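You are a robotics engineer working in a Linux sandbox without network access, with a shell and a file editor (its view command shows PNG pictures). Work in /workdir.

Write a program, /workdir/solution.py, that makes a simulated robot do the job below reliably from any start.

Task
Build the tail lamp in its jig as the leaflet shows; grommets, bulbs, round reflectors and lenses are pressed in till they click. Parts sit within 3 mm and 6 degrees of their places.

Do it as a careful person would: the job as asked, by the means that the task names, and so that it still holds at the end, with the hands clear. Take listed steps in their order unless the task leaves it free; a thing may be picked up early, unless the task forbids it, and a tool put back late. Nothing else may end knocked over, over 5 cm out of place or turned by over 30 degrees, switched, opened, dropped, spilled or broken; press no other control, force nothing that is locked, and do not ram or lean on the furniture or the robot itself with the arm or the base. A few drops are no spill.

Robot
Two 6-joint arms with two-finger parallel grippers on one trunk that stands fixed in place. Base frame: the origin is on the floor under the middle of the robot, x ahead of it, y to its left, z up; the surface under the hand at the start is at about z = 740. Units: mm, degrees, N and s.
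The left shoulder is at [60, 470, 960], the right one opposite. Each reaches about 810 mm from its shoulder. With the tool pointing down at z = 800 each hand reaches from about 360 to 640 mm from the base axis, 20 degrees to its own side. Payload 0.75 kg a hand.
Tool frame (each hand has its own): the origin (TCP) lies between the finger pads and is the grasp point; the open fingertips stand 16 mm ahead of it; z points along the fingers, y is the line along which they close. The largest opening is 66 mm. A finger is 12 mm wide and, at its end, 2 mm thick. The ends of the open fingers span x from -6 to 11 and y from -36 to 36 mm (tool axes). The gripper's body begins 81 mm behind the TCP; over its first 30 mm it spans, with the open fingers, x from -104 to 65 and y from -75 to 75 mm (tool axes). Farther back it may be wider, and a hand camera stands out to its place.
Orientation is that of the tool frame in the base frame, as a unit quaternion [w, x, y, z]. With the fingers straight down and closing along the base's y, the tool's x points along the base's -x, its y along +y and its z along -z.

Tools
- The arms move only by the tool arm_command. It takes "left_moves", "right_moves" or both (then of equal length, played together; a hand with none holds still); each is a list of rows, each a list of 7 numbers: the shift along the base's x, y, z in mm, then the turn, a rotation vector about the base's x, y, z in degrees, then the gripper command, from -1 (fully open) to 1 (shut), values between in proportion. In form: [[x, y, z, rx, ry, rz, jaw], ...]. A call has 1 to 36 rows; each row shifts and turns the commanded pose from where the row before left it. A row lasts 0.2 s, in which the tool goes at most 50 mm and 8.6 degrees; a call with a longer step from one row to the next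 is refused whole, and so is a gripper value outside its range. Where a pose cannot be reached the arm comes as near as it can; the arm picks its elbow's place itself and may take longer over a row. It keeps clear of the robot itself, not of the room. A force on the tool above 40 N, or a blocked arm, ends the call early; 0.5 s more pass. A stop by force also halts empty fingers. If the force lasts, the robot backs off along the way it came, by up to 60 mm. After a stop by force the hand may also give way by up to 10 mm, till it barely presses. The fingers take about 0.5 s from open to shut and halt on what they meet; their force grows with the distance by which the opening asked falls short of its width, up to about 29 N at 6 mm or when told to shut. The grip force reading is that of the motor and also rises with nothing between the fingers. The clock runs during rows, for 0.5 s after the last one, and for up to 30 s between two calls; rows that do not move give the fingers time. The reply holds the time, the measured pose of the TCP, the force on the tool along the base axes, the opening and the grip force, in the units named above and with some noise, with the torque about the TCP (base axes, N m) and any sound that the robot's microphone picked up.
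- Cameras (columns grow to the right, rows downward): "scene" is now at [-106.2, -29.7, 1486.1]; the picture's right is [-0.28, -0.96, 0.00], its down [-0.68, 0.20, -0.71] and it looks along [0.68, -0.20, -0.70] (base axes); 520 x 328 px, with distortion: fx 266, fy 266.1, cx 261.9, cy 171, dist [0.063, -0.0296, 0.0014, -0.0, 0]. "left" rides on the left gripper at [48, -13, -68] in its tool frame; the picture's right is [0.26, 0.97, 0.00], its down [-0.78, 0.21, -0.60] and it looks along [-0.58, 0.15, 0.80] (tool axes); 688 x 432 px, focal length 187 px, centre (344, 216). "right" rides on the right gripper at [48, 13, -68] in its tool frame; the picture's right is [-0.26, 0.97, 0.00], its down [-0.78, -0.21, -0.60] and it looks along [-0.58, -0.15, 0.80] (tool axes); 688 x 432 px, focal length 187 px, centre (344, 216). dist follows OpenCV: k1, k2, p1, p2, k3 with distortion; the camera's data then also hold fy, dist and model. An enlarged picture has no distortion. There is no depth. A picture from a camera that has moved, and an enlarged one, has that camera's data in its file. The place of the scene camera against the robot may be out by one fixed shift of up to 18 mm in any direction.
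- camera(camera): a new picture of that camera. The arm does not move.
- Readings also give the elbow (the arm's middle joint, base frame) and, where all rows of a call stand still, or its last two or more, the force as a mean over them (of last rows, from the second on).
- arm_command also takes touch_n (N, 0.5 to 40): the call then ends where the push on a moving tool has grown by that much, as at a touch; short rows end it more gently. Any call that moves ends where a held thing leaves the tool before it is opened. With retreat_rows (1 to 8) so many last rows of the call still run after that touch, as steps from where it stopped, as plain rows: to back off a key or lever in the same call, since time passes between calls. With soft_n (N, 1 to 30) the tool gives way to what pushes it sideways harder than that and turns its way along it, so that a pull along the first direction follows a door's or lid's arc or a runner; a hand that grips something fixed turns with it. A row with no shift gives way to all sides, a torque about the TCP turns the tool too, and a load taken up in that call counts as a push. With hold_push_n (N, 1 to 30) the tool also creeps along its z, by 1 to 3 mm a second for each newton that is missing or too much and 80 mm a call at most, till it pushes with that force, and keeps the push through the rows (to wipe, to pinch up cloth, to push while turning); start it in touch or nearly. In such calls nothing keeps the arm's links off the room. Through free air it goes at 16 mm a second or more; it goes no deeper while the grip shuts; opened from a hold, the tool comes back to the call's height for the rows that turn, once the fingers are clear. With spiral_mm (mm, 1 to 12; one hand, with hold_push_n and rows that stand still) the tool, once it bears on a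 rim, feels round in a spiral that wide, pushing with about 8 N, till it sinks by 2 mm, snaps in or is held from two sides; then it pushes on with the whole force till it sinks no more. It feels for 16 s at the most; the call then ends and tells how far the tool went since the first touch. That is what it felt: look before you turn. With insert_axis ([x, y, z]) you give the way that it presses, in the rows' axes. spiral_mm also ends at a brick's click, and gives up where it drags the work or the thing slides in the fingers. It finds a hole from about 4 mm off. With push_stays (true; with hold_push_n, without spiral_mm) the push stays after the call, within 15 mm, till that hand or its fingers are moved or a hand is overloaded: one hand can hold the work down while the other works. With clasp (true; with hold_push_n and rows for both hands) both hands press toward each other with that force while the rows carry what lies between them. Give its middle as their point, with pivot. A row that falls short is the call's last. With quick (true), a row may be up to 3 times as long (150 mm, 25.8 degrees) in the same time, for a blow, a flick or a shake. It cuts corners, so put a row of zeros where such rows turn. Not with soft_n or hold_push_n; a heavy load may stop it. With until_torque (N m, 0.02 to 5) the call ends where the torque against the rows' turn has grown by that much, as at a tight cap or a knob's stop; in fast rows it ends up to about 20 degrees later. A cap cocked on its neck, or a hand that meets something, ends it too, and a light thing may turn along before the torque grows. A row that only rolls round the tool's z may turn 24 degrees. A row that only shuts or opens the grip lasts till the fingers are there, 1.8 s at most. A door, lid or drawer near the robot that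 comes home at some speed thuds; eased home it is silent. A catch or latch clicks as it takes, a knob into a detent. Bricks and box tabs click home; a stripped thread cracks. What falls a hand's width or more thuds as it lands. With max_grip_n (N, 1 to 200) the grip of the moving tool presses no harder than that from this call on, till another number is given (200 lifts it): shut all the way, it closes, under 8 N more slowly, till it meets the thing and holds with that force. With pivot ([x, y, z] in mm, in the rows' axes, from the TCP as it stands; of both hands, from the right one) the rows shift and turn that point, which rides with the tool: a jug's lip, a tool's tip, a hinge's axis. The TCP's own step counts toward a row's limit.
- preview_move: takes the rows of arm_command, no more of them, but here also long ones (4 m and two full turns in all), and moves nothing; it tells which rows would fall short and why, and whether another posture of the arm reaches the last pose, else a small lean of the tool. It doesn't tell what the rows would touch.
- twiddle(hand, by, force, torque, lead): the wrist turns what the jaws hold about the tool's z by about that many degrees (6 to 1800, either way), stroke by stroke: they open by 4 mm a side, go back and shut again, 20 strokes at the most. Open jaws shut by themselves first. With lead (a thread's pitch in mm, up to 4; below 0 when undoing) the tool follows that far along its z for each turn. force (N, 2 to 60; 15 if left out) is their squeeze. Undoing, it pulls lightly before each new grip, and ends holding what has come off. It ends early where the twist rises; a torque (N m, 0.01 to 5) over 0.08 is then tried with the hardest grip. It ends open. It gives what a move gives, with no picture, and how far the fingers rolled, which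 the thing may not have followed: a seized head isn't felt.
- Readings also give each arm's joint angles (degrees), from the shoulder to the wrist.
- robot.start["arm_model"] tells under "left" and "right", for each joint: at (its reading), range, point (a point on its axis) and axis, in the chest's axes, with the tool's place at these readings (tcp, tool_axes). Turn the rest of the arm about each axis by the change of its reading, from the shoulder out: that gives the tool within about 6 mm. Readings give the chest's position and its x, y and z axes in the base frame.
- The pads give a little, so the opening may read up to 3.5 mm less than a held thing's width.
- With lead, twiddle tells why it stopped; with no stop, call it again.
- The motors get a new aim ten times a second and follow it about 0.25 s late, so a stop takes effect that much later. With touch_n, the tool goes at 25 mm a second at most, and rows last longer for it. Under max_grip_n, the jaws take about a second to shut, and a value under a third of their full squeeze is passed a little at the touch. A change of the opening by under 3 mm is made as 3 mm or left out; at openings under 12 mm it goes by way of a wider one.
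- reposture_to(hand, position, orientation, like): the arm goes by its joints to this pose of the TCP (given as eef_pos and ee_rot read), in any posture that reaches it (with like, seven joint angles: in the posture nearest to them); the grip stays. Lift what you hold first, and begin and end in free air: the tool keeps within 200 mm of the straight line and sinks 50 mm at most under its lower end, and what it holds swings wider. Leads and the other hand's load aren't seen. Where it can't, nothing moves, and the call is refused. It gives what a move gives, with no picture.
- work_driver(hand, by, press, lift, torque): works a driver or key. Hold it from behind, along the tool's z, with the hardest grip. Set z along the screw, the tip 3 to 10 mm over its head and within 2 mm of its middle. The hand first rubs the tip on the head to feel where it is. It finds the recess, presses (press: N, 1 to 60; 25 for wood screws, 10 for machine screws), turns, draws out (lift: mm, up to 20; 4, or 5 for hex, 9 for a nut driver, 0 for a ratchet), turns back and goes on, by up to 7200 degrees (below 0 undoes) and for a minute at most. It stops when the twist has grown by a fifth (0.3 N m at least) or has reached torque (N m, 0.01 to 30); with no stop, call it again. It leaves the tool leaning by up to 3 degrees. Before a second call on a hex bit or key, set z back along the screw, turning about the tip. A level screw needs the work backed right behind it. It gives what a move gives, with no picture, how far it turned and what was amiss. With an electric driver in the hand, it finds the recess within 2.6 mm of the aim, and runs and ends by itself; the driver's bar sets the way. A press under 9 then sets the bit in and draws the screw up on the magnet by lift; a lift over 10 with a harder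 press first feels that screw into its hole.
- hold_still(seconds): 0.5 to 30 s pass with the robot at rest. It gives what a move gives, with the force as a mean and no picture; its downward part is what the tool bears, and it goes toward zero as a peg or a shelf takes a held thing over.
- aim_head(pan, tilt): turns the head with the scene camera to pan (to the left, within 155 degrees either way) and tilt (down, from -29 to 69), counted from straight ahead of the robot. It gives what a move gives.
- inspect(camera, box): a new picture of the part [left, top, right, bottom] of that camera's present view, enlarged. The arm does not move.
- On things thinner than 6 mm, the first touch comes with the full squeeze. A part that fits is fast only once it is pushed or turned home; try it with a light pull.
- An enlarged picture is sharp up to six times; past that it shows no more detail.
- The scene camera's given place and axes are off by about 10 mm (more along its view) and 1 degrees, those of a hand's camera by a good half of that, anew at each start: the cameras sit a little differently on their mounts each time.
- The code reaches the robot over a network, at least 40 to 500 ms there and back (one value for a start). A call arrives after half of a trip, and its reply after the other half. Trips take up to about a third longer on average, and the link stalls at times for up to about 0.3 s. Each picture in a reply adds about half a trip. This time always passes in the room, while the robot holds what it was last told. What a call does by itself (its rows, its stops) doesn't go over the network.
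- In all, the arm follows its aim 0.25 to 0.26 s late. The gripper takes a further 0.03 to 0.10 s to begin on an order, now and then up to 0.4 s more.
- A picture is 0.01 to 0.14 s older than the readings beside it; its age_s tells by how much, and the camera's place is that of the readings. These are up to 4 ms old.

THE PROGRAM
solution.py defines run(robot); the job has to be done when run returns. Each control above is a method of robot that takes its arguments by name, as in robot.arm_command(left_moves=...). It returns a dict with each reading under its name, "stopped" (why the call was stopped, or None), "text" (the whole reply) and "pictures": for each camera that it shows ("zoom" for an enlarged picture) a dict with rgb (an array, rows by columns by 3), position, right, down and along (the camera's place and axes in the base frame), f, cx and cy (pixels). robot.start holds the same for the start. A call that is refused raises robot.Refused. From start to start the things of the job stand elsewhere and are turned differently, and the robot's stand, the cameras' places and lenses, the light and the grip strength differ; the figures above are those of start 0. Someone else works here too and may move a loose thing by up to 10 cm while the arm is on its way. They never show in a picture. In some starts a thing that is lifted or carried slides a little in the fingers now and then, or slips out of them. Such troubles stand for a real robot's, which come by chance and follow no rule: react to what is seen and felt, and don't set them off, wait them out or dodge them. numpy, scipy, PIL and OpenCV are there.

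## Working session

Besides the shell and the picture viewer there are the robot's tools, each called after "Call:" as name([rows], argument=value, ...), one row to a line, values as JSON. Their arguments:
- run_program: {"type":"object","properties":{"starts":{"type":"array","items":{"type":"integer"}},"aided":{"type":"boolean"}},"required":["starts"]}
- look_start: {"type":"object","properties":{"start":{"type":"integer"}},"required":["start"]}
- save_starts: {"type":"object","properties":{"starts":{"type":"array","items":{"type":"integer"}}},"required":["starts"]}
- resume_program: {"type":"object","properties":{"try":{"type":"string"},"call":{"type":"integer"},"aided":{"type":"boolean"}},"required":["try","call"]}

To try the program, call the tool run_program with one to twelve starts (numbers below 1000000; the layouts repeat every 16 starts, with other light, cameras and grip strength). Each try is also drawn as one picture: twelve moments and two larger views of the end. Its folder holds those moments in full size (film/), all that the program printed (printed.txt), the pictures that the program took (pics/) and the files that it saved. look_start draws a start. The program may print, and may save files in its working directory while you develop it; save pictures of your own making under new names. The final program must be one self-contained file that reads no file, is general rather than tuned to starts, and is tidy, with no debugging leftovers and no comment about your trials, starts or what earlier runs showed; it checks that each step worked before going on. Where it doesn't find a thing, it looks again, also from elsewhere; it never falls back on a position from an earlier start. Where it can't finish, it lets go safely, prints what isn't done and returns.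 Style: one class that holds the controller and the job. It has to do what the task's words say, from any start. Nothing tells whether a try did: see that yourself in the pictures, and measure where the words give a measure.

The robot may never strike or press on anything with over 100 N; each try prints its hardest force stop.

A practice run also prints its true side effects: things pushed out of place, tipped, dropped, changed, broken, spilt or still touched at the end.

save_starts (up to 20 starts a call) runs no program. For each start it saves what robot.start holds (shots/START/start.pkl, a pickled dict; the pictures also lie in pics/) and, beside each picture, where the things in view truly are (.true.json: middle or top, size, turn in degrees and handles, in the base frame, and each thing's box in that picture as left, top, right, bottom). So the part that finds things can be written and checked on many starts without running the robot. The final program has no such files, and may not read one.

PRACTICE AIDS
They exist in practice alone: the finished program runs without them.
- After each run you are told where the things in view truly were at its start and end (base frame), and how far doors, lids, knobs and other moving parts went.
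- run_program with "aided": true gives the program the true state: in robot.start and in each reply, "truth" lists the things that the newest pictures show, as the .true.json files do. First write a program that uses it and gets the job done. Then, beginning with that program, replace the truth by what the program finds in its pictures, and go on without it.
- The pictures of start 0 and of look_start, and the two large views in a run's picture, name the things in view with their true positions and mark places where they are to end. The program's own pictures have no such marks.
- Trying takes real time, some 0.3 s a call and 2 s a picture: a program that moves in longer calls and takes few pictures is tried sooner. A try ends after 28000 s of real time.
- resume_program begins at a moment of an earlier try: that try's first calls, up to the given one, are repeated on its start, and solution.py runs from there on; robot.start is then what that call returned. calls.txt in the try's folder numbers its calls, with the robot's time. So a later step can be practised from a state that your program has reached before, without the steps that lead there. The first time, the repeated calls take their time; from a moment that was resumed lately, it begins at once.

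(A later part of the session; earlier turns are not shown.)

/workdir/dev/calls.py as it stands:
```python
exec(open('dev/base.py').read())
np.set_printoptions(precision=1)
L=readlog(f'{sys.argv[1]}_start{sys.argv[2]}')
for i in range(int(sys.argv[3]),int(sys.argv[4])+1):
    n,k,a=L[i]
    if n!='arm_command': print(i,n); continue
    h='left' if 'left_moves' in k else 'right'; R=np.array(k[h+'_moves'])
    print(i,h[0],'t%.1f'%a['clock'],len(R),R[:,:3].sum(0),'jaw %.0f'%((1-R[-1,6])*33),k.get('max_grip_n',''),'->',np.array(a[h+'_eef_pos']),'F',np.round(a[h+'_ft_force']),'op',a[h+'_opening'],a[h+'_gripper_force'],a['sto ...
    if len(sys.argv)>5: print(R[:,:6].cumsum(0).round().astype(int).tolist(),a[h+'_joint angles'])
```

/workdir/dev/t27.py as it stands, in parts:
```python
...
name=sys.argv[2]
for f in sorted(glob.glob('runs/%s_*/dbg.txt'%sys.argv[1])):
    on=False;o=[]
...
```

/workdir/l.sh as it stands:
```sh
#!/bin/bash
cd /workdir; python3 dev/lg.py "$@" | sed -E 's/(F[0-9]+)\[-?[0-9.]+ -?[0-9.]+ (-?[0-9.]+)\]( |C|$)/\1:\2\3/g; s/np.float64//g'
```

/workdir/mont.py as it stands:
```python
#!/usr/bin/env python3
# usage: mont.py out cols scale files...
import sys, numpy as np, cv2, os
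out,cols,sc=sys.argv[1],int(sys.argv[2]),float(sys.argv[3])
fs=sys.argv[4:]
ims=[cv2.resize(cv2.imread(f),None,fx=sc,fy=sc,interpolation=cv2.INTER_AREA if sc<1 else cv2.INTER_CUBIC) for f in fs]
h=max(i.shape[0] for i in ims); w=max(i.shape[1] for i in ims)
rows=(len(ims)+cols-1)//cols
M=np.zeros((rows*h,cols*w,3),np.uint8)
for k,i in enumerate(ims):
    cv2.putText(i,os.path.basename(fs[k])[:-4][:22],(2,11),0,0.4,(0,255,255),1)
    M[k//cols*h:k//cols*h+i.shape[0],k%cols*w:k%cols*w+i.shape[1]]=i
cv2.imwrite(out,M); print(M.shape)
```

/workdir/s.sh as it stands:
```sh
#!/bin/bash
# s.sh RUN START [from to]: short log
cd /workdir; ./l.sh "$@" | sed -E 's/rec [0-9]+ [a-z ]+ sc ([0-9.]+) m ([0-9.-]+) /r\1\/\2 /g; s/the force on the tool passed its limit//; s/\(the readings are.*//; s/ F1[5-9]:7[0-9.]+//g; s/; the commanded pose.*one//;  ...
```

Call:
run_program(starts=[48,49,51,52,53,56,58,59,63], aided=true)

```text
start 48: the program ran to its end; ended at 1504 s after 1007 calls; force stops 0; side effects: none; picture: runs/028_start48/film.png
truly, at the start (base frame, mm): lamp jig middle [422.0, -130.0, 756.0], turned 174.0 degrees; lamp housing middle [520.0, 169.0, 764.0], turned -89.0 degrees; reflector bowl middle [589.0, -327.0, 762.0], turned 82.0 degrees; reflector bowl middle [555.0, -394.0, 762.0], turned -90.0 degrees; reflector bowl middle [555.0, -466.0, 762.0], turned -90.0 degrees; reflector bowl middle [487.0, -624.0, 753.0], turned -118.0 degrees; steel collar middle [372.0, -364.0, 761.0], turned 92.0 degrees; steel collar middle [344.0, -451.0, 761.0], turned 167.0 degrees; steel collar middle [627.0, -503.0, 749.0], turned 110.0 degrees; amber bulb middle [316.0, -500.0, 770.0], turned -118.0 degrees; white bulb middle [501.0, -425.0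, 770.0], turned -114.0 degrees; white bulb middle [345.0, -408.0, 770.0], turned 80.0 degrees; amber bulb middle [447.0, -558.0, 770.0], turned -76.0 degrees; amber lens middle [412.0, 87.0, 767.0], turned -89.0 degrees; red lens middle [410.0, 217.0, 767.0], turned -89.0 degrees; amber lens middle [327.0, 86.0, 767.0], turned -89.0 degrees
truly, at the end (base frame, mm): lamp jig middle [396.0, -66.0, 756.0], turned 178.0 degrees; lamp housing middle [396.0, -67.0, 777.0], turned 178.0 degrees; reflector bowl middle [487.0, -81.0, 789.0], turned 78.0 degrees; reflector bowl middle [369.0, -76.0, 789.0], turned -88.0 degrees; steel collar middle [394.0, -125.0, 775.0], turned 88.0 degrees; steel collar middle [302.0, -122.0, 775.0], turned -167.0 degrees; steel collar middle [485.0, -129.0, 775.0], turned 18.0 degrees; white bulb middle [368.0, -76.0, 794.0], turned 177.0 degrees; white bulb middle [422.0, -78.0, 794.0], turned -2.0 degrees; amber lens middle [487.0, -81.0, 803.0], turned 178.0 degrees; red lens middle [395.0, -77.0, 803.0], turned -2.0 degrees; amber lens middle [303.0, -74.0, 803.0], turned 178.0 degrees; round reflector middle [367.0, -18.0, 776.0], turned 89.0 degrees; round reflector middle [427.0, -20.0, 776.0], turned 174.0 degrees; rubber grommet middle [394.0, -125.0, 769.0], turned 155.0 degrees; rubber grommet middle [302.0, -122.0, 769.0], turned -110.0 degrees
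Trying again: the fingers did not get round the collar.
Trying again: the fingers did not get round the collar.
Trying again: the fingers did not get round the collar.
Trying again: the fingers did not close on the collar.
Trying again: the red lens is not where it was seen.
Trying again: the amber lens is not home.
The tail lamp is built.

start 49: the program ran to its end; ended at 898 s after 438 calls; force stops 0; side effects: none; picture: runs/028_start49/film.png
truly, at the start (base frame, mm): lamp jig middle [580.0, -30.0, 756.0], turned -90.0 degrees; lamp housing middle [628.0, 277.0, 764.0], turned -88.0 degrees; reflector bowl middle [512.0, -459.0, 762.0], turned -104.0 degrees; reflector bowl middle [720.0, -263.0, 757.0], turned -156.0 degrees; reflector bowl middle [728.0, -379.0, 758.0], turned -160.0 degrees; reflector bowl middle [650.0, -489.0, 753.0], turned -179.0 degrees; steel collar middle [433.0, -276.0, 761.0], turned 147.0 degrees; steel collar middle [548.0, -268.0, 761.0], turned -103.0 degrees; steel collar middle [456.0, -464.0, 761.0], turned -157.0 degrees; amber bulb middle [421.0, -446.0, 770.0], turned -97.0 degrees; white bulb middle [619.0, -273.0, 770.0], turned 76.0 degrees; white bulb middle [497.0, -294.0, 770.0], turned -38.0 degrees; amber bulb middle [633.0, -435.0, 770.0], turned -36.0 degrees; amber lens middle [521.0, 193.0, 767.0], turned -88.0 degrees; red lens middle [517.0, 323.0, 767.0], turned -88.0 degrees; amber lens middle [436.0, 190.0, 767.0], turned -88.0 degrees
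truly, at the end (base frame, mm): lamp jig middle [403.0, -26.0, 756.0], turned -92.0 degrees; lamp housing middle [605.0, 186.0, 784.0], turned -80.0 degrees; reflector bowl middle [512.0, -459.0, 762.0], turned -104.0 degrees; reflector bowl middle [720.0, -263.0, 757.0], turned -156.0 degrees; reflector bowl middle [728.0, -379.0, 758.0], turned -160.0 degrees; reflector bowl middle [650.0, -489.0, 753.0], turned -179.0 degrees; steel collar middle [456.0, -464.0, 761.0], turned -157.0 degrees; amber bulb middle [421.0, -446.0, 770.0], turned -97.0 degrees; white bulb middle [619.0, -273.0, 770.0], turned 76.0 degrees; white bulb middle [497.0, -294.0, 770.0], turned -38.0 degrees; amber bulb middle [633.0, -435.0, 770.0], turned -36.0 degrees; amber lens middle [521.0, 193.0, 767.0], turned -88.0 degrees; red lens middle [517.0, 323.0, 767.0], turned -88.0 degrees; amber lens middle [436.0, 190.0, 767.0], turned -88.0 degrees; round reflector middle [502.0, 437.0, 749.0], turned -114.0 degrees; round reflector middle [420.0, 338.0, 758.0], turned 116.0 degrees
Trying again: the left arm was stopped: stopped in row 8 (left hand): the held thing left the tool; the commanded pose is now the measured one.
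Trying again: the housing is not where it was seen.
Trying again: no housing is to be seen.
Trying again: no housing is to be seen.
Trying again: the housing is not where it was seen.
Trying again: no housing is to be seen.
Trying again: the housing is not where it was seen.
Trying again: no housing is to be seen.

start 51: the program ran to its end; ended at 1511 s after 825 calls; force stops 0; side effects: none; picture: runs/028_start51/film.png
truly, at the start (base frame, mm): lamp jig middle [480.0, -30.0, 756.0], turned -90.0 degrees; lamp housing middle [581.0, 319.0, 764.0], turned 91.0 degrees; reflector bowl middle [592.0, -224.0, 762.0], turned 7.0 degrees; reflector bowl middle [418.0, -278.0, 762.0], turned 74.0 degrees; reflector bowl middle [597.0, -363.0, 762.0], turned 129.0 degrees; reflector bowl middle [555.0, -438.0, 762.0], turned -90.0 degrees; steel collar middle [342.0, -250.0, 762.0], turned -90.0 degrees; steel collar middle [367.0, -370.0, 761.0], turned -22.0 degrees; steel collar middle [340.0, -479.0, 752.0], turned 58.0 degrees; amber bulb middle [354.0, -161.0, 750.0], turned -46.0 degrees; white bulb middle [515.0, -392.0, 759.0], turned -100.0 degrees; white bulb middle [452.0, -335.0, 770.0], turned 58.0 degrees; amber bulb middle [527.0, -505.0, 761.0], turned 144.0 degrees; amber lens middle [418.0, 190.0, 767.0], turned -90.0 degrees; red lens middle [430.0, 374.0, 767.0], turned 88.0 degrees; amber lens middle [331.0, 227.0, 767.0], turned -180.0 degrees
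truly, at the end (base frame, mm): lamp jig middle [330.0, -27.0, 756.0], turned -93.0 degrees; lamp housing middle [331.0, -27.0, 777.0], turned -92.0 degrees; reflector bowl middle [341.0, 0.0, 789.0], turned 120.0 degrees; steel collar middle [392.0, 62.0, 775.0], turned -11.0 degrees; steel collar middle [388.0, -30.0, 775.0], turned -15.0 degrees; steel collar middle [384.0, -122.0, 775.0], turned 81.0 degrees; amber bulb middle [345.0, 64.0, 794.0], turned -93.0 degrees; white bulb middle [342.0, -1.0, 794.0], turned 85.0 degrees; white bulb middle [340.0, -55.0, 794.0], turned -91.0 degrees; amber lens middle [345.0, 64.0, 803.0], turned -92.0 degrees; red lens middle [341.0, -28.0, 803.0], turned 87.0 degrees; amber lens middle [337.0, -120.0, 803.0], turned 87.0 degrees; round reflector middle [284.0, 5.0, 776.0], turned 146.0 degrees; round reflector middle [281.0, -55.0, 776.0], turned 135.0 degrees; rubber grommet middle [385.0, -122.0, 769.0], turned 173.0 degrees; rubber grommet middle [393.0, 62.0, 769.0], turned 106.0 degrees
Trying again: the fingers did not close on the collar.
The tail lamp is built.

start 52: the program ran to its end; ended at 1559 s after 786 calls; force stops 0; side effects: none; picture: runs/028_start52/film.png
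truly, at the start (base frame, mm): lamp jig middle [571.0, -12.0, 756.0], turned -14.0 degrees; lamp housing middle [633.0, 269.0, 764.0], turned -89.0 degrees; reflector bowl middle [706.0, -182.0, 757.0], turned -164.0 degrees; reflector bowl middle [720.0, -313.0, 757.0], turned 124.0 degrees; reflector bowl middle [655.0, -366.0, 762.0], turned -90.0 degrees; reflector bowl middle [654.0, -530.0, 753.0], turned -148.0 degrees; steel collar middle [401.0, -296.0, 761.0], turned 10.0 degrees; steel collar middle [438.0, -304.0, 761.0], turned -64.0 degrees; steel collar middle [400.0, -488.0, 749.0], turned -176.0 degrees; amber bulb middle [494.0, -203.0, 770.0], turned -56.0 degrees; white bulb middle [522.0, -300.0, 770.0], turned 3.0 degrees; white bulb middle [407.0, -379.0, 770.0], turned 103.0 degrees; amber bulb middle [550.0, -446.0, 770.0], turned -104.0 degrees; amber lens middle [524.0, 187.0, 767.0], turned -89.0 degrees; red lens middle [522.0, 317.0, 767.0], turned -89.0 degrees; amber lens middle [439.0, 186.0, 767.0], turned -89.0 degrees
truly, at the end (base frame, mm): lamp jig middle [452.0, -5.0, 756.0], turned 3.0 degrees; lamp housing middle [453.0, -4.0, 777.0], turned 4.0 degrees; reflector bowl middle [707.0, -182.0, 757.0], turned -164.0 degrees; reflector bowl middle [544.0, 12.0, 789.0], turned 164.0 degrees; reflector bowl middle [425.0, 4.0, 789.0], turned -89.0 degrees; reflector bowl middle [360.0, -1.0, 789.0], turned -136.0 degrees; steel collar middle [541.0, 60.0, 775.0], turned -166.0 degrees; steel collar middle [357.0, 47.0, 775.0], turned -60.0 degrees; steel collar middle [449.0, 54.0, 775.0], turned -38.0 degrees; amber bulb middle [494.0, -203.0, 770.0], turned -56.0 degrees; white bulb middle [522.0, -300.0, 770.0], turned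 3.0 degrees; white bulb middle [407.0, -379.0, 770.0], turned 103.0 degrees; amber bulb middle [550.0, -446.0, 770.0], turned -104.0 degrees; amber lens middle [524.0, 187.0, 767.0], turned -89.0 degrees; red lens middle [522.0, 317.0, 767.0], turned -89.0 degrees; amber lens middle [439.0, 186.0, 767.0], turned -89.0 degrees
Trying again: the bowl is not where it was seen.
Trying again: the collar lies awkwardly in the fingers.
Trying again: the collar is not home.
Trying again: the bowl is not where it was seen.
Trying again: the bowl is not where it was seen.
Trying again: the bowl is not where it was seen.
Trying again: the bowl is not where it was seen.
Trying again: the bowl is not where it was seen.

start 53: the program ran to its end; ended at 2227 s after 1407 calls; force stops 0; side effects: none; picture: runs/028_start53/film.png
truly, at the start (base frame, mm): lamp jig middle [511.0, 30.0, 756.0], turned 179.0 degrees; lamp housing middle [528.0, 270.0, 764.0], turned -90.0 degrees; reflector bowl middle [591.0, -212.0, 762.0], turned -156.0 degrees; reflector bowl middle [532.0, -325.0, 762.0], turned 81.0 degrees; reflector bowl middle [623.0, -284.0, 753.0], turned -155.0 degrees; reflector bowl middle [474.0, -494.0, 758.0], turned 64.0 degrees; steel collar middle [465.0, -292.0, 761.0], turned -62.0 degrees; steel collar middle [302.0, -286.0, 761.0], turned -55.0 degrees; steel collar middle [408.0, -459.0, 761.0], turned -86.0 degrees; amber bulb middle [514.0, -202.0, 770.0], turned -35.0 degrees; white bulb middle [632.0, -316.0, 750.0], turned -87.0 degrees; white bulb middle [460.0, -377.0, 770.0], turned 157.0 degrees; amber bulb middle [526.0, -512.0, 761.0], turned 99.0 degrees; amber lens middle [418.0, 190.0, 767.0], turned -90.0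 degrees; red lens middle [405.0, 388.0, 767.0], turned -101.0 degrees; amber lens middle [333.0, 190.0, 767.0], turned -90.0 degrees
truly, at the end (base frame, mm): lamp jig middle [391.0, 16.0, 756.0], turned 179.0 degrees; lamp housing middle [391.0, 15.0, 777.0], turned 179.0 degrees; reflector bowl middle [299.0, 6.0, 789.0], turned 81.0 degrees; steel collar middle [299.0, -42.0, 775.0], turned -47.0 degrees; steel collar middle [482.0, -44.0, 775.0], turned 3.0 degrees; steel collar middle [390.0, -43.0, 775.0], turned -85.0 degrees; amber bulb middle [299.0, 6.0, 794.0], turned -1.0 degrees; amber lens middle [483.0, 4.0, 803.0], turned -1.0 degrees; red lens middle [391.0, 5.0, 803.0], turned 179.0 degrees; amber lens middle [299.0, 6.0, 803.0], turned -1.0 degrees; round reflector middle [362.0, 63.0, 776.0], turned 3.0 degrees; round reflector middle [422.0, 62.0, 776.0], turned -116.0 degrees; rubber grommet middle [298.0, -42.0, 769.0], turned -104.0 degrees; rubber grommet middle [390.0, -43.0, 769.0], turned 108.0 degrees; rubber grommet middle [482.0, -44.0, 769.0], turned -82.0 degrees; bulb parts board middle [450.0, -330.0, 752.0], turned -90.0 degrees
Trying again: the amber lens is not home.
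The tail lamp is built.
Trying again: the red lens is not home.
Trying again: the red lens is not home.
Trying again: the red lens is not home.
Trying again: the red lens is not home.
Trying again: the red lens is not home.
Trying again: the red lens is not home.
Trying again: the red lens is not home.

start 56: the program ran to its end; ended at 1922 s after 1380 calls; force stops 0; side effects: none; picture: runs/028_start56/film.png
truly, at the start (base frame, mm): lamp jig middle [428.0, -162.0, 756.0], turned -13.0 degrees; lamp housing middle [489.0, 192.0, 764.0], turned -81.0 degrees; reflector bowl middle [536.0, -318.0, 762.0], turned 39.0 degrees; reflector bowl middle [538.0, -404.0, 762.0], turned 165.0 degrees; reflector bowl middle [540.0, -472.0, 762.0], turned -18.0 degrees; reflector bowl middle [505.0, -538.0, 762.0], turned -90.0 degrees; steel collar middle [457.0, -357.0, 761.0], turned -179.0 degrees; steel collar middle [260.0, -429.0, 761.0], turned -22.0 degrees; steel collar middle [261.0, -337.0, 761.0], turned 91.0 degrees; amber bulb middle [382.0, -308.0, 770.0], turned 178.0 degrees; white bulb middle [349.0, -407.0, 770.0], turned 117.0 degrees; white bulb middle [430.0, -466.0, 772.0], turned -90.0 degrees; amber bulb middle [467.0, -594.0, 761.0], turned 57.0 degrees; amber lens middle [393.0, 96.0, 767.0], turned -81.0 degrees; red lens middle [373.0, 225.0, 767.0], turned -81.0 degrees; amber lens middle [309.0, 83.0, 767.0], turned -81.0 degrees
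truly, at the end (base frame, mm): lamp jig middle [370.0, -70.0, 756.0], turned -1.0 degrees; lamp housing middle [370.0, -70.0, 777.0], turned -1.0 degrees; reflector bowl middle [397.0, -60.0, 789.0], turned 40.0 degrees; reflector bowl middle [462.0, -61.0, 789.0], turned -92.0 degrees; reflector bowl middle [343.0, -60.0, 789.0], turned -133.0 degrees; reflector bowl middle [278.0, -59.0, 789.0], turned -79.0 degrees; steel collar middle [278.0, -11.0, 775.0], turned -72.0 degrees; steel collar middle [462.0, -13.0, 775.0], turned 28.0 degrees; amber lens middle [278.0, -59.0, 803.0], turned 0.0 degrees; red lens middle [370.0, -60.0, 803.0], turned -1.0 degrees; amber lens middle [462.0, -61.0, 803.0], turned 179.0 degrees; round reflector middle [399.0, -118.0, 776.0], turned -175.0 degrees; round reflector middle [339.0, -118.0, 776.0], turned -13.0 degrees; worn brake pad middle [533.0, 553.0, 907.0], turned -105.0 degrees; worn brake pad middle [537.0, 567.0, 907.0], turned 75.0 degrees; bulb parts board middle [400.0, -430.0, 752.0], turned -90.0 degrees
Trying again: the amber lens is not home.
The tail lamp is built.
Trying again: the red lens is not home.
Trying again: the red lens is not home.
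Trying again: the red lens is not home.
Trying again: the red lens is not home.
Trying again: the red lens is not home.
Trying again: the red lens is not home.
Trying again: the red lens is not home.

start 58: the program ran to its end; ended at 1540 s after 1012 calls; force stops 0; side effects: none; picture: runs/028_start58/film.png
truly, at the start (base frame, mm): lamp jig middle [437.0, -50.0, 756.0], turned -1.0 degrees; lamp housing middle [564.0, 281.0, 764.0], turned -97.0 degrees; reflector bowl middle [550.0, -210.0, 762.0], turned -88.0 degrees; reflector bowl middle [553.0, -282.0, 762.0], turned -88.0 degrees; reflector bowl middle [555.0, -354.0, 762.0], turned -88.0 degrees; reflector bowl middle [549.0, -485.0, 758.0], turned -172.0 degrees; steel collar middle [374.0, -268.0, 761.0], turned 81.0 degrees; steel collar middle [505.0, -278.0, 761.0], turned 119.0 degrees; steel collar middle [337.0, -445.0, 761.0], turned -156.0 degrees; amber bulb middle [439.0, -427.0, 770.0], turned -160.0 degrees; white bulb middle [612.0, -282.0, 761.0], turned -75.0 degrees; white bulb middle [488.0, -318.0, 770.0], turned -25.0 degrees; amber bulb middle [494.0, -502.0, 750.0], turned 10.0 degrees; amber lens middle [403.0, 216.0, 767.0], turned -170.0 degrees; red lens middle [408.0, 322.0, 767.0], turned -89.0 degrees; amber lens middle [316.0, 272.0, 767.0], turned -114.0 degrees
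truly, at the end (base frame, mm): lamp jig middle [364.0, -46.0, 756.0], turned 0.0 degrees; lamp housing middle [363.0, -46.0, 777.0], turned -1.0 degrees; steel collar middle [456.0, 11.0, 775.0], turned 177.0 degrees; steel collar middle [272.0, 13.0, 775.0], turned 94.0 degrees; steel collar middle [364.0, 12.0, 775.0], turned -64.0 degrees; amber bulb middle [271.0, -35.0, 794.0], turned 178.0 degrees; amber bulb middle [455.0, -37.0, 794.0], turned -2.0 degrees; amber lens middle [271.0, -35.0, 803.0], turned 179.0 degrees; red lens middle [363.0, -36.0, 803.0], turned -1.0 degrees; amber lens middle [455.0, -37.0, 803.0], turned -1.0 degrees; round reflector middle [393.0, -94.0, 776.0], turned -87.0 degrees; round reflector middle [333.0, -93.0, 776.0], turned -129.0 degrees; rubber grommet middle [272.0, 13.0, 769.0], turned 27.0 degrees; rubber grommet middle [364.0, 12.0, 769.0], turned -19.0 degrees; rubber grommet middle [456.0, 11.0, 769.0], turned 54.0 degrees; rusty pad pin middle [583.0, 654.0, 921.0], turned -105.0 degrees
Trying again: the right hand fell short of its place.
The tail lamp is built.
Trying again: the amber lens is not home.
Trying again: the amber lens is not home.
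The tail lamp is built.

start 59: the program ran to its end; ended at 1936 s after 1416 calls; force stops 0; side effects: none; picture: runs/028_start59/film.png
truly, at the start (base frame, mm): lamp jig middle [544.0, -31.0, 756.0], turned 171.0 degrees; lamp housing middle [672.0, 287.0, 764.0], turned 101.0 degrees; reflector bowl middle [463.0, -164.0, 758.0], turned -144.0 degrees; reflector bowl middle [724.0, -292.0, 753.0], turned 143.0 degrees; reflector bowl middle [655.0, -366.0, 762.0], turned -90.0 degrees; reflector bowl middle [555.0, -502.0, 753.0], turned -96.0 degrees; steel collar middle [467.0, -271.0, 761.0], turned -36.0 degrees; steel collar middle [417.0, -306.0, 761.0], turned -105.0 degrees; steel collar middle [387.0, -420.0, 752.0], turned -33.0 degrees; amber bulb middle [523.0, -230.0, 770.0], turned -94.0 degrees; white bulb middle [634.0, -283.0, 770.0], turned 157.0 degrees; white bulb middle [611.0, -362.0, 770.0], turned 176.0 degrees; amber bulb middle [652.0, -514.0, 761.0], turned 72.0 degrees; amber lens middle [515.0, 193.0, 767.0], turned -88.0 degrees; red lens middle [510.0, 323.0, 767.0], turned -88.0 degrees; amber lens middle [430.0, 190.0, 767.0], turned -88.0 degrees
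truly, at the end (base frame, mm): lamp jig middle [473.0, 0.0, 756.0], turned 170.0 degrees; lamp housing middle [472.0, -1.0, 777.0], turned 171.0 degrees; reflector bowl middle [444.0, -7.0, 789.0], turned -66.0 degrees; steel collar middle [373.0, -44.0, 775.0], turned -42.0 degrees; steel collar middle [463.0, -58.0, 775.0], turned -49.0 degrees; steel collar middle [554.0, -72.0, 775.0], turned 53.0 degrees; amber bulb middle [380.0, 3.0, 794.0], turned -8.0 degrees; amber lens middle [562.0, -25.0, 803.0], turned -9.0 degrees; red lens middle [471.0, -11.0, 803.0], turned 171.0 degrees; amber lens middle [380.0, 3.0, 803.0], turned -9.0 degrees; round reflector middle [450.0, 51.0, 776.0], turned -99.0 degrees; round reflector middle [509.0, 42.0, 776.0], turned -160.0 degrees; rubber grommet middle [372.0, -44.0, 769.0], turned 139.0 degrees; rubber grommet middle [463.0, -58.0, 769.0], turned 104.0 degrees; rubber grommet middle [554.0, -72.0, 769.0], turned 31.0 degrees
The tail lamp is built.
Trying again: the red lens is not home.
Trying again: the red lens is not home.
Trying again: the red lens is not home.
Trying again: the red lens is not home.
Trying again: the red lens is not home.
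Trying again: the red lens is not home.
Trying again: the red lens is not home.
Trying again: the red lens is not home.

start 63: the program ran to its end; ended at 1963 s after 1376 calls; force stops 0; side effects: none; picture: runs/028_start63/film.png
truly, at the start (base frame, mm): lamp jig middle [507.0, -111.0, 756.0], turned 8.0 degrees; lamp housing middle [548.0, 227.0, 764.0], turned -87.0 degrees; reflector bowl middle [319.0, -443.0, 762.0], turned -104.0 degrees; reflector bowl middle [532.0, -360.0, 762.0], turned -177.0 degrees; reflector bowl middle [622.0, -426.0, 753.0], turned 112.0 degrees; reflector bowl middle [458.0, -557.0, 753.0], turned 153.0 degrees; steel collar middle [471.0, -391.0, 761.0], turned -119.0 degrees; steel collar middle [387.0, -328.0, 761.0], turned 15.0 degrees; steel collar middle [617.0, -483.0, 747.0], turned -108.0 degrees; amber bulb middle [333.0, -283.0, 770.0], turned -172.0 degrees; white bulb middle [583.0, -343.0, 770.0], turned 56.0 degrees; white bulb middle [547.0, -450.0, 759.0], turned -12.0 degrees; amber bulb middle [509.0, -470.0, 759.0], turned 101.0 degrees; amber lens middle [430.0, 137.0, 767.0], turned -86.0 degrees; red lens middle [435.0, 270.0, 767.0], turned -87.0 degrees; amber lens middle [358.0, 136.0, 767.0], turned -87.0 degrees
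truly, at the end (base frame, mm): lamp jig middle [389.0, -34.0, 756.0], turned 2.0 degrees; lamp housing middle [388.0, -33.0, 777.0], turned 1.0 degrees; reflector bowl middle [414.0, -22.0, 789.0], turned 113.0 degrees; reflector bowl middle [296.0, -25.0, 789.0], turned 119.0 degrees; amber bulb middle [296.0, -25.0, 794.0], turned -180.0 degrees; white bulb middle [361.0, -24.0, 794.0], turned -1.0 degrees; amber lens middle [296.0, -25.0, 803.0], turned 2.0 degrees; red lens middle [388.0, -23.0, 803.0], turned -179.0 degrees; amber lens middle [480.0, -21.0, 803.0], turned -179.0 degrees; round reflector middle [419.0, -81.0, 776.0], turned -17.0 degrees; round reflector middle [359.0, -82.0, 776.0], turned -41.0 degrees; worn brake pad middle [583.0, 603.0, 907.0], turned -105.0 degrees; bulb parts board middle [447.0, -379.0, 752.0], turned -90.0 degrees; worn brake pad middle [587.0, 617.0, 907.0], turned 75.0 degrees
Trying again: the fingers did not close on the collar.
Trying again: the fingers did not close on the collar.
The tail lamp is built.
Trying again: the reflector is not home.
Trying again: the reflector is not home.
Trying again: the reflector is not home.
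Trying again: the reflector is not home.
Trying again: the reflector is not home.
Trying again: the reflector is not home.
```

```bash
cd /workdir; grep -H -E "TUG|^!!" runs/028*/dbg.txt | sed 's/runs\/028_start//; s/\/dbg.txt//; s/np.float64//g' | cut -c1-110; awk '/^TUGTEST/,0' runs/028_start59/dbg.txt | head -48 | cut -c1-120
```

```text
48:TUG 937 False [(0.66), (0.52), (0.68)]
49:!! 86 stopped in row 8 (left hand): the held thing left the tool; the commanded pose is now the measured on
53:TUG 783 False [(0.44), (0.3), (0.42)]
53:TUGTEST red lens
53:TUG 874 False [(0.48), (0.47), (0.51)]
53:TUG 947 False [(0.5), (0.44), (0.5)]
53:TUG 1028 False [(0.53), (0.49), (0.52)]
53:!! 1107 None pop
53:TUG 1110 False [(0.37), (0.29), (0.52)]
53:TUG 1184 False [(0.54), (0.49), (0.45)]
53:TUG 1261 False [(0.53), (0.54), (0.47)]
53:TUG 1343 False [(0.49), (0.51), (0.54)]
56:TUG 780 False [(0.7), (0.56), (0.73)]
56:TUGTEST red lens
56:TUG 867 False [(0.45), (0.5), (0.44)]
56:TUG 944 False [(0.44), (0.46), (0.43)]
56:TUG 1021 False [(0.58), (0.61), (0.6)]
56:TUG 1096 False [(0.47), (0.41), (0.42)]
56:TUG 1167 False [(0.61), (0.61), (0.6)]
56:TUG 1244 False [(0.62), (0.62), (0.57)]
56:TUG 1320 False [(0.48), (0.47), (0.46)]
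58:TUGTEST amber lens
58:TUG 851 False [(0.59), (0.62), (0.57)]
58:TUG 929 False [(0.6), (0.6), (0.55)]
58:TUG 1007 True [(0.61), (0.61), (0.51)]
59:TUGTEST red lens
59:TUG 818 False [(0.51), (0.52), (0.47)]
59:TUG 895 False [(0.53), (0.44), (0.53)]
59:!! 896 None pop
59:TUG 967 False [(0.54), (0.46), (0.53)]
59:!! 968 None pop
59:!! 1039 None pop
59:TUG 1040 False [(0.55), (0.35), (0.53)]
59:TUG 1112 False [(0.53), (0.54), (0.55)]
59:!! 1113 None pop
59:TUG 1180 False [(0.52), (0.56), (0.53)]
59:TUG 1279 False [(0.52), (0.49), (0.53)]
59:!! 1280 None pop
59:TUG 1355 False [(0.53), (0.48), (0.54)]
59:!! 1356 None pop
63:TUGTEST reflector
63:!! 929 None pop
63:TUG 930 False [(0.64), (0.42), (0.69)]
63:!! 1001 None pop
63:TUG 1003 False [(0.64), (0.54), (0.66)]
63:!! 1077 None pop
63:TUG 1078 False [(0.62), (0.4), (0.69)]
63:!! 1153 None pop
63:TUG 1154 False [(0.7), (0.56), (0.75)]
63:!! 1234 None pop
63:TUG 1235 False [(0.62), (0.35), (0.68)]
63:TUG 1312 False [(0.72), (0.7), (0.73)]
63:!! 1313 None pop
TUGTEST red lens
STATE 802 t=1171
EXAM red lens [471.  -9. 802.] lean 0 cost 0.2 left
  see 804 housing sc 0.58 innov [ 0.   0.5  0.4  0.  -0.2 -0.1] sd [1.1 1.1 0.9 0.3 0.3 0.3]
  see 804 jig sc 0.56 innov [ 0.6 -0.7 -0.4  0.2 -0.1 -0.1] sd [0.5 0.5 0.4 0.2 0.2 0.2]
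  see 804 red lens sc 0.73 innov [-0.4  0.8 -1.2 -2.   1.1  0.8] sd [ 6.3  6.3 10.   6.   6.   4. ]
  see 804 red lens sc 0.74 innov [-1.7  1.8 -2.  -0.6  0.8  0.6] sd [ 8.7  8.7 10.2  6.3  6.3  7.2]
  see 806 housing sc 0.54 innov [-0.2 -0.2 -0.2 -0.3  0.4 -0. ] sd [1.  1.1 0.9 0.3 0.3 0.3]
  see 806 jig sc 0.66 innov [ 0.5  0.8 -0.2  0.1 -0.5 -0. ] sd [0.4 0.3 0.4 0.1 0.1 0.1]
  NIS18
  see 806 red lens sc 0.90 innov [ 0.7 -1.4  1.7  1.6 -0.9 -0.6] sd [0.5 0.6 0.7 0.7 0.6 0.5]
  see 806 red lens sc 0.89 innov [-0.8 -1.2  1.3  1.9 -1.6 -0.6] sd [6.1 6.1 2.1 2.1 2.1 6. ]
  NIS18
   e[-1.3  1.5 -0.4] yaw 171/171 tilt 1/0
TAKE red lens left w56 cost 0.3 gtilt 23 slant 23 seat [0. 0.] stop None
  see 808 red lens sc 0.91 innov [-0.4  0.4 -0.7  0.7  0.1 -0.1] sd [1.  1.  0.8 0.6 0.3 0.6]
  see 808 red lens sc 0.89 innov [-0.4  0.3 -0.7  0.3  0.1 -0.1] sd [6.1 6.1 1.7 0.6 0.4 8. ]
  set 809 1 [1.2 0.7 0.6]
  set 812 3 [0.8 0.7 0.2]
  grip 813 55.0 33.1
  see 814 housing sc 0.51 innov [ 0.7 -0.5  0.3  0.1  0.3  0.2] sd [0.7 0.7 0.6 0.2 0.2 0.2]
  set 817 3 [-0.   0.1 -7.9]
TUG 818 False [np.float64(0.51), np.float64(0.52), np.float64(0.47)]
  see 821 red lens sc 0.56 innov [-1.   0.6  1.6  0.8  3.2 -0.5] sd [1.6 1.9 1.4 3.1 2.8 3. ]
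  see 821 red lens sc 0.60 innov [-2.1  0.8  2.4  1.5  3.8 -0.5] sd [ 7.   2.8  6.7  4.3 12.3  4.3]
  see 821 housing sc 0.24 innov [-0.7  0.3  0.8 -0.5  0.2  0.5] sd [0.7 0.7 0.6 0.2 0.2 0.2]
  see 821 housing sc 0.25 innov [ 4.2 -1.8 -1.1  0.4 -0.3 -3.7] sd [4.1 4.1 0.8 0.2 0.2 2. ]
  inhand 821 [ 0.   0.3  1.6  0.8  3.2 -0.5]
  set 823 2 [-0.6  1.3 -1.3]
  see 824 red lens sc 0.67 innov [-0.8 -0.   0.3  0.4  1.  -0.4] sd [1.  0.4 0.9 0.8 2.  0.5]
  see 824 red lens sc 0.66 innov [-1.4  0.   0.3  0.6  0.8 -0.3] sd [ 6.9  2.   6.5  3.1 12.2  3. ]
  see 824 housing sc 0.27 innov [ 2.6  0.1 -0.9  0.4 -0.6  0.4] sd [0.9 0.9 0.7 0.2 0.2 0.3]
  see 824 housing sc 0.32 innov [ 4.5 -0.4 -1.3 -0.3 -0.1  0.8] sd [4.1 4.1 0.9 0.2 0.2 2. ]
  inhand 824 [-0.2 -0.1  0.5  0.2  1.  -0.4]
  set 826 2 [-0.8  0.5  0.8]
  hover 826 [-0.8  0.5 10.8]
  F0 827 [-1.   0.2  4.6] 0.4 [-5.  7. -0.] 55.0 
  F4 828 [-0.6 -0.2  3.1] 0.3 [-2.  2.  3.] 55.0 
  F7 829 [-0.7 -0.4  2.9] 0.6 [-2.  5.  6.] 55.0 
  F10 830 [-0.8 -0.3  2.6] 1.1 [-0.  5.  9.] 55.0 
  see 832 red lens sc 0.72 innov [-0.5  0.1  0.4  0.2 -0.2  0.5] sd [1.  0.4 0.9 0.7 2.  0.5]
  see 832 red lens sc 0.72 innov [-0.4  0.3  0.4  0.5 -0.3  0.5] sd [ 6.8  2.   6.6  3.1 12.2  3.1]
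  see 832 housing sc 0.50 innov [ 0.1  0.2  2.9  0.3 -0.5  0.4] sd [1.  1.  0.8 0.2 0.2 0.4]
  see 832 housing sc 0.51 innov [ 0.2  0.1  3.   0.4 -0.5  0.5] sd [4.1 4.1 0.9 0.2 0.2 2. ]
  NIS21
  inhand 832 [-0.5  0.   0.3  0.  -0.1  0.4]
  see 836 housing sc 0.49 innov [ 0.7 -0.1  0.1  0.2 -0.4  0.2] sd [0.6 0.6 0.5 0.2 0.2 0.2]
  see 836 housing sc 0.49 innov [ 0.6 -0.1  0.5  0.2 -0.2  0.2] sd [3.1 3.1 2.1 1.  1.  2. ]
```

```bash
cd /workdir && for f in runs/02[678]*/dbg.txt; do grep -E "^TUG|  set|^!!" $f | grep -B1 -E "^TUG [0-9]" | grep -v "^--" | sed 's/np.float64//g' | awk -v f=${f:5:11} '/set/{s=$0} /TUG/{print f, s, $3}' ; done | cut -c1-60 | paste - - | head -30; python3 dev/calls.py 028 59 812 820; python3 dev/calls.py 028 63 924 931;  python3 dev/calls.py 028 48 932 938
```

```text
026_start32   set 841 1 [ 0.4  1.1 -1.3] False	026_start32   set 907 1 [-0.  -0.2 -2.7] False
026_start32   set 974 1 [ 0.1 -0.  -1.8] False	026_start42   set 759 2 [-0.3 -0.4 -1.3] False
027_start38   set 807 2 [-0.3 -0.2 -1.9] False	027_start40   set 829 1 [-0.9 -0.6 -2.3] True
027_start40   set 918 1 [-0.1  0.1 -1.8] False	027_start40   set 991 3 [-0.5 -0.4 -1.4] False
027_start40   set 1064 3 [0.4 0.3 1.3] False	027_start40   set 1136 3 [-0.7 -1.  -0.7] False
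027_start40   set 1208 2 [-1.1 -0.  -0.6] False	027_start40   set 1279 1 [-0.4 -0.3 -2.1] False
027_start44   set 773 1 [-0.2 -0.7 -1.3] False	027_start46   set 777 1 [ 0.3  0.2 -0.6] False
028_start48   set 936 3 [-0.2 -0.2 -1.6] False	028_start53   set 782 3 [ 0.7 -0.7 -1.2] False
028_start53   set 873 3 [-0.7 -0.4 -6.9] False	028_start53   set 946 3 [-1.1 -0.1 -5.6] False
028_start53   set 1027 3 [-0.5 -0.5 -6. ] False	028_start53   set 1109 3 [0.2 0.2 2.9] False
028_start53   set 1183 3 [ 0.2 -0.2 -4.2] False	028_start53   set 1260 3 [-0.7 -0.  -7. ] False
028_start53   set 1342 3 [-0.3  0.2 -7.9] False	028_start56   set 779 2 [-0.2 -0.8 -1.7] False
028_start56   set 866 3 [-0.1 -0.6 -5.8] False	028_start56   set 943 3 [-0.4 -0.3 -5.8] False
028_start56   set 1020 3 [-0.1 -0.5 -6.9] False	028_start56   set 1095 3 [-0.6  0.3 -6.5] False
028_start56   set 1166 3 [-0.5 -0.9 -7.5] False	028_start56   set 1243 3 [-0.8 -0.5 -5.3] False
028_start56   set 1319 3 [-0.2 -0.2 -6.9] False	028_start58   set 850 3 [-0.5 -0.1 -5.8] False
028_start58   set 928 3 [-1.2  0.1 -3.9] False	028_start58   set 1005 3 [-1.5 -0.1 -2.2] True
028_start59   set 817 3 [-0.   0.1 -7.9] False	028_start59   set 894 3 [-0.1 -0.3 -8.2] False
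028_start59   set 966 3 [-0.6 -0.  -8.8] False	028_start59   set 1039 3 [-0.5  0.7 -3.9] False
028_start59   set 1111 3 [-0.4 -0.1 -8.6] False	028_start59   set 1179 3 [-0.1  0.1 -8.6] False
028_start59   set 1278 3 [-0.1 -0.4 -8. ] False	028_start59   set 1354 3 [-0.2  0.1 -8.4] False
028_start63   set 929 2 [-0.7 -0.8 -0.8] False	028_start63   set 1002 2 [-0.3  0.4 -1.5] False
028_start63   set 1077 2 [ 0.3 -0.7 -0.3] False	028_start63   set 1153 1 [ 0.8 -0.4 -2.2] False
028_start63   set 1234 3 [-0.3  0.9  0.3] False	028_start63   set 1311 3 [ 0.5 -0.6 -7.5] False
812 l t1188.4 2 [-1.3  1.   3.3] jaw 65  -> [446.1 -11.7 824.1] F [-1.  2.  0.] op 65.9 0.0  
813 l t1190.0 3 [0. 0. 0.] jaw 0 200 -> [445.9 -12.5 824.2] F [ 2. -5.  1.] op 55.0 33.1  
814 inspect
815 l t1191.6 3 [-0.5  0.5 14.4] jaw 0  -> [445.7 -12.4 824.4] F [ 12. -14.  -7.] op 55.0 32.9  
816 l t1192.6 2 [1.2 0.6 1.6] jaw 0  -> [445.5 -12.2 824.7] F [ 10. -13.  -9.] op 55.0 33.1  
817 l t1193.6 2 [ 3.  -2.5  6.8] jaw 0  -> [445.3 -11.8 825.4] F [  5.  -4. -10.] op 55.0 32.9  
818 inspect
819 l t1195.7 3 [ 1.6  2.  23. ] jaw 0  -> [443.   -8.2 841.6] F [ 1. -1. -8.] op 55.0 33.4  
820 l t1197.8 7 [ -2.3   4.1 -21.2] jaw 0  -> [442.9 -10.1 849.8] F [ 1. -1. -3.] op 55.0 33.3  
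924 r t1397.8 2 [-4.1 -4.2 -5.3] jaw 47  -> [417.6 -73.8 791.4] F [ 3.  5. -1.] op 46.5 0.0  
925 r t1398.7 2 [3.4 4.  5.5] jaw 47  -> [419.  -72.3 791.9] F [ 4.  4. -3.] op 46.5 0.1  
926 r t1400.1 3 [0. 0. 0.] jaw 0 200 -> [418.8 -72.2 792.1] F [ 1.  4. -0.] op 36.4 32.8  
927 inspect
928 r t1401.8 3 [-0.1  0.3  8.5] jaw 0  -> [418.1 -72.8 792.5] F [ 6.  9. -5.] op 36.4 32.9  
929 r t1402.7 2 [-0.2  2.2  2.3] jaw 0  -> [418.2 -72.9 800.1] F [ 1.  0. -2.] op 36.4 32.6  pop
930 inspect
931 r t1405.4 4 [-0.8 -0.1 27.7] jaw 0  -> [418.7 -72.7 828.7] F [ 0.  1. -4.] op 36.4 33.1  
932 r t1406.3 3 [0. 0. 0.] jaw 0 200 -> [488.5 -74.6 821. ] F [1. 1. 0.] op 54.9 32.8  
933 inspect
934 r t1407.9 3 [-2.3 -3.2  7.4] jaw 0  -> [487.8 -76.9 826.3] F [ 6.  6. -2.] op 54.9 32.9  
935 r t1408.9 2 [0.2 4.9 3.9] jaw 0  -> [486.9 -74.3 827.3] F [ 1.  0. -1.] op 54.9 33.1  
936 r t1409.9 2 [ 5.  -3.7  2.2] jaw 0  -> [488.1 -74.8 828.2] F [ 1.  1. -3.] op 54.9 33.3  
937 inspect
938 r t1411.7 3 [-2.3  1.3 28.4] jaw 0  -> [489.  -74.3 855.2] F [ 0.  1. -3.] op 54.9 33.0  
```

```bash
cd /workdir && ./s.sh 028 49 60 200 | cut -c1-260; python3 dev/calls.py 028 49 80 90; ls runs/028_start49/o | awk -F_ '$1>80 && $1<200' | tr '\n' ' '
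```

```text
 SLID [414.7 -31.2] -93
@74 EXAM housing [632 271 764] lean 0 cost 1.0 left e[3.8 -6.4 -0.3] yaw 91/92 tilt 0/0
TAKE housing left w17 cost 1.0 gtilt 15 slant 15 seat [0 0] grip 84 16.2 29.2
!! 86 stopped in row 8 (left hand): the held thing left the tool
SETBACK 86 the left arm was stopped: stopped in row 8 (left hand): the held thing left the tool
@98 EXAM housing [629 183 770] lean 2 cost 2.3 left
SETBACK 104 the housing is not where it was seen survey 114 missing ['housing']
@114 survey 122 missing ['housing'] r0.12/-0.08 lean 1 moved [-12.8 79.4 -4.4] r0.09/0.08 lean 1 moved [-45.2 47.1 -5.4] r0.17/0.06 lean 1 moved [-23 55.1 -5.7] r0.23/0.10 lean 1 moved [-14.1 -13.8 -4.8] r0.15/0.01 lean 0 moved [2.8 -15 -6.1] r0.21/0.02 lean 2
SETBACK 177 no housing is to be seen survey 187 missing ['housing']
@187 survey 195 missing ['housing'] r0.13/-0.10 lean 0 moved [-16.1 75.8 -5.9]
80 l t199.8 3 [ -1.4   1.4 -22.7] jaw 26  -> [634.4 339.9 797.2] F [0. 0. 2.] op 26.0 0.0  
81 l t201.4 3 [  0.5   1.8 -20.3] jaw 26  -> [633.5 339.9 777.4] F [ 0. -1.  2.] op 26.0 0.1  
82 l t202.9 2 [ 3.5 -0.6 13.7] jaw 26  -> [632.6 340.5 776.8] F [ 1.  0. -2.] op 26.0 0.0  
83 l t204.4 2 [0.3 0.2 0.4] jaw 26  -> [632.4 340.7 777. ] F [-2. -0. -1.] op 26.0 0.0  
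84 l t206.4 3 [0. 0. 0.] jaw 0 200 -> [633.1 340.6 777.2] F [ 4. -2.  0.] op 16.2 29.2  
85 l t208.2 4 [ 2.1 -4.  34.8] jaw 0  -> [631.2 340.7 797.9] F [ 0.  0. -5.] op 16.2 29.1  
86 l t210.9 16 [-225.2 -299.    -4.1] jaw 0  -> [549.6 173.  829.3] F [ 2.  0. -1.] op 0.0 22.6 stopped in row 8 (left hand): the held thing left the tool; the commanded pose is now the measured one 
87 l t212.4 2 [0. 0. 0.] jaw 0  -> [550.  173.  829.4] F [ 1. -1. -0.] op 0.0 22.7  
88 l t214.3 3 [0. 0. 0.] jaw 23 200 -> [550.3 172.8 829.2] F [ 4. -2.  0.] op 23.0 0.0  
89 l t216.2 4 [ 1.3 -1.4 47.4] jaw 23  -> [548.6 173.8 862.8] F [-0. -1. -2.] op 23.0 0.1  
90 l t221.7 22 [-360.3  447.7  168.8] jaw 23  -> [ 197.7  617.2 1056.9] F [3. 2. 2.] op 23.0 0.1  
0098_survey.jpg 0100_housing.jpg 0100_housingW.jpg 0100_lenstray.jpg 0102_bulbtray.jpg 0102_housing.jpg 0102_housingW.jpg 0102_jig.jpg 0104_housing.jpg 0104_housingW.jpg 0104_lenstray.jpg 0114_survey.jpg 0122_survey.jpg 0124_jig.jpg 0124_lenstray.jpg 0125_Rhousing.jpg 0128_Rhousing.jpg 0130_bulbtray.jpg 0130_jig.jpg 0131_Rhousing.jpg 0133_bulbtray.jpg 0133_lenstray.jpg 0134_Rhousing.jpg 0136_bulbtray.jpg 0137_Rhousing.jpg 0139_bulbtray.jpg 0139_jig.jpg 0140_Rhousing.jpg 0143_Rhousing.jpg 0146_Rhousing.jpg 0148_lenstray.jpg 0149_Rhousing.jpg 0152_bulbtray.jpg 0152_jig.jpg 0155_bulbtray.jpg 0155_lenstray.jpg 0158_bulbtray.jpg 0158_jig.jpg 0161_bulbtray.jpg 0161_jig.jpg 0164_bulbtray.jpg 0167_bulbtray.jpg 0167_lenstray.jpg 0168_Rhousing.jpg 0170_bulbtray.jpg 0176_bulbtray.jpg 0177_Rhousing.jpg 0187_survey.jpg 0195_survey.jpg 0197_jig.jpg 0197_lenstray.jpg 0198_Rhousing.jpg 
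```

```bash
cd /workdir && python3 - <<'E'
import cv2,numpy as np
d='runs/028_start49/o/'
a=cv2.imread(d+'0098_survey.jpg'); print(a.shape)
cv2.imwrite('/tmp/c.png',a[60:492,250:938])
E
python3 mont.py v/b.png 2 1 /tmp/c.png runs/028_start49/o/01{00,02,04}_housingW.jpg
```

```text
(633, 1900, 3)
(864, 1376, 3)
```

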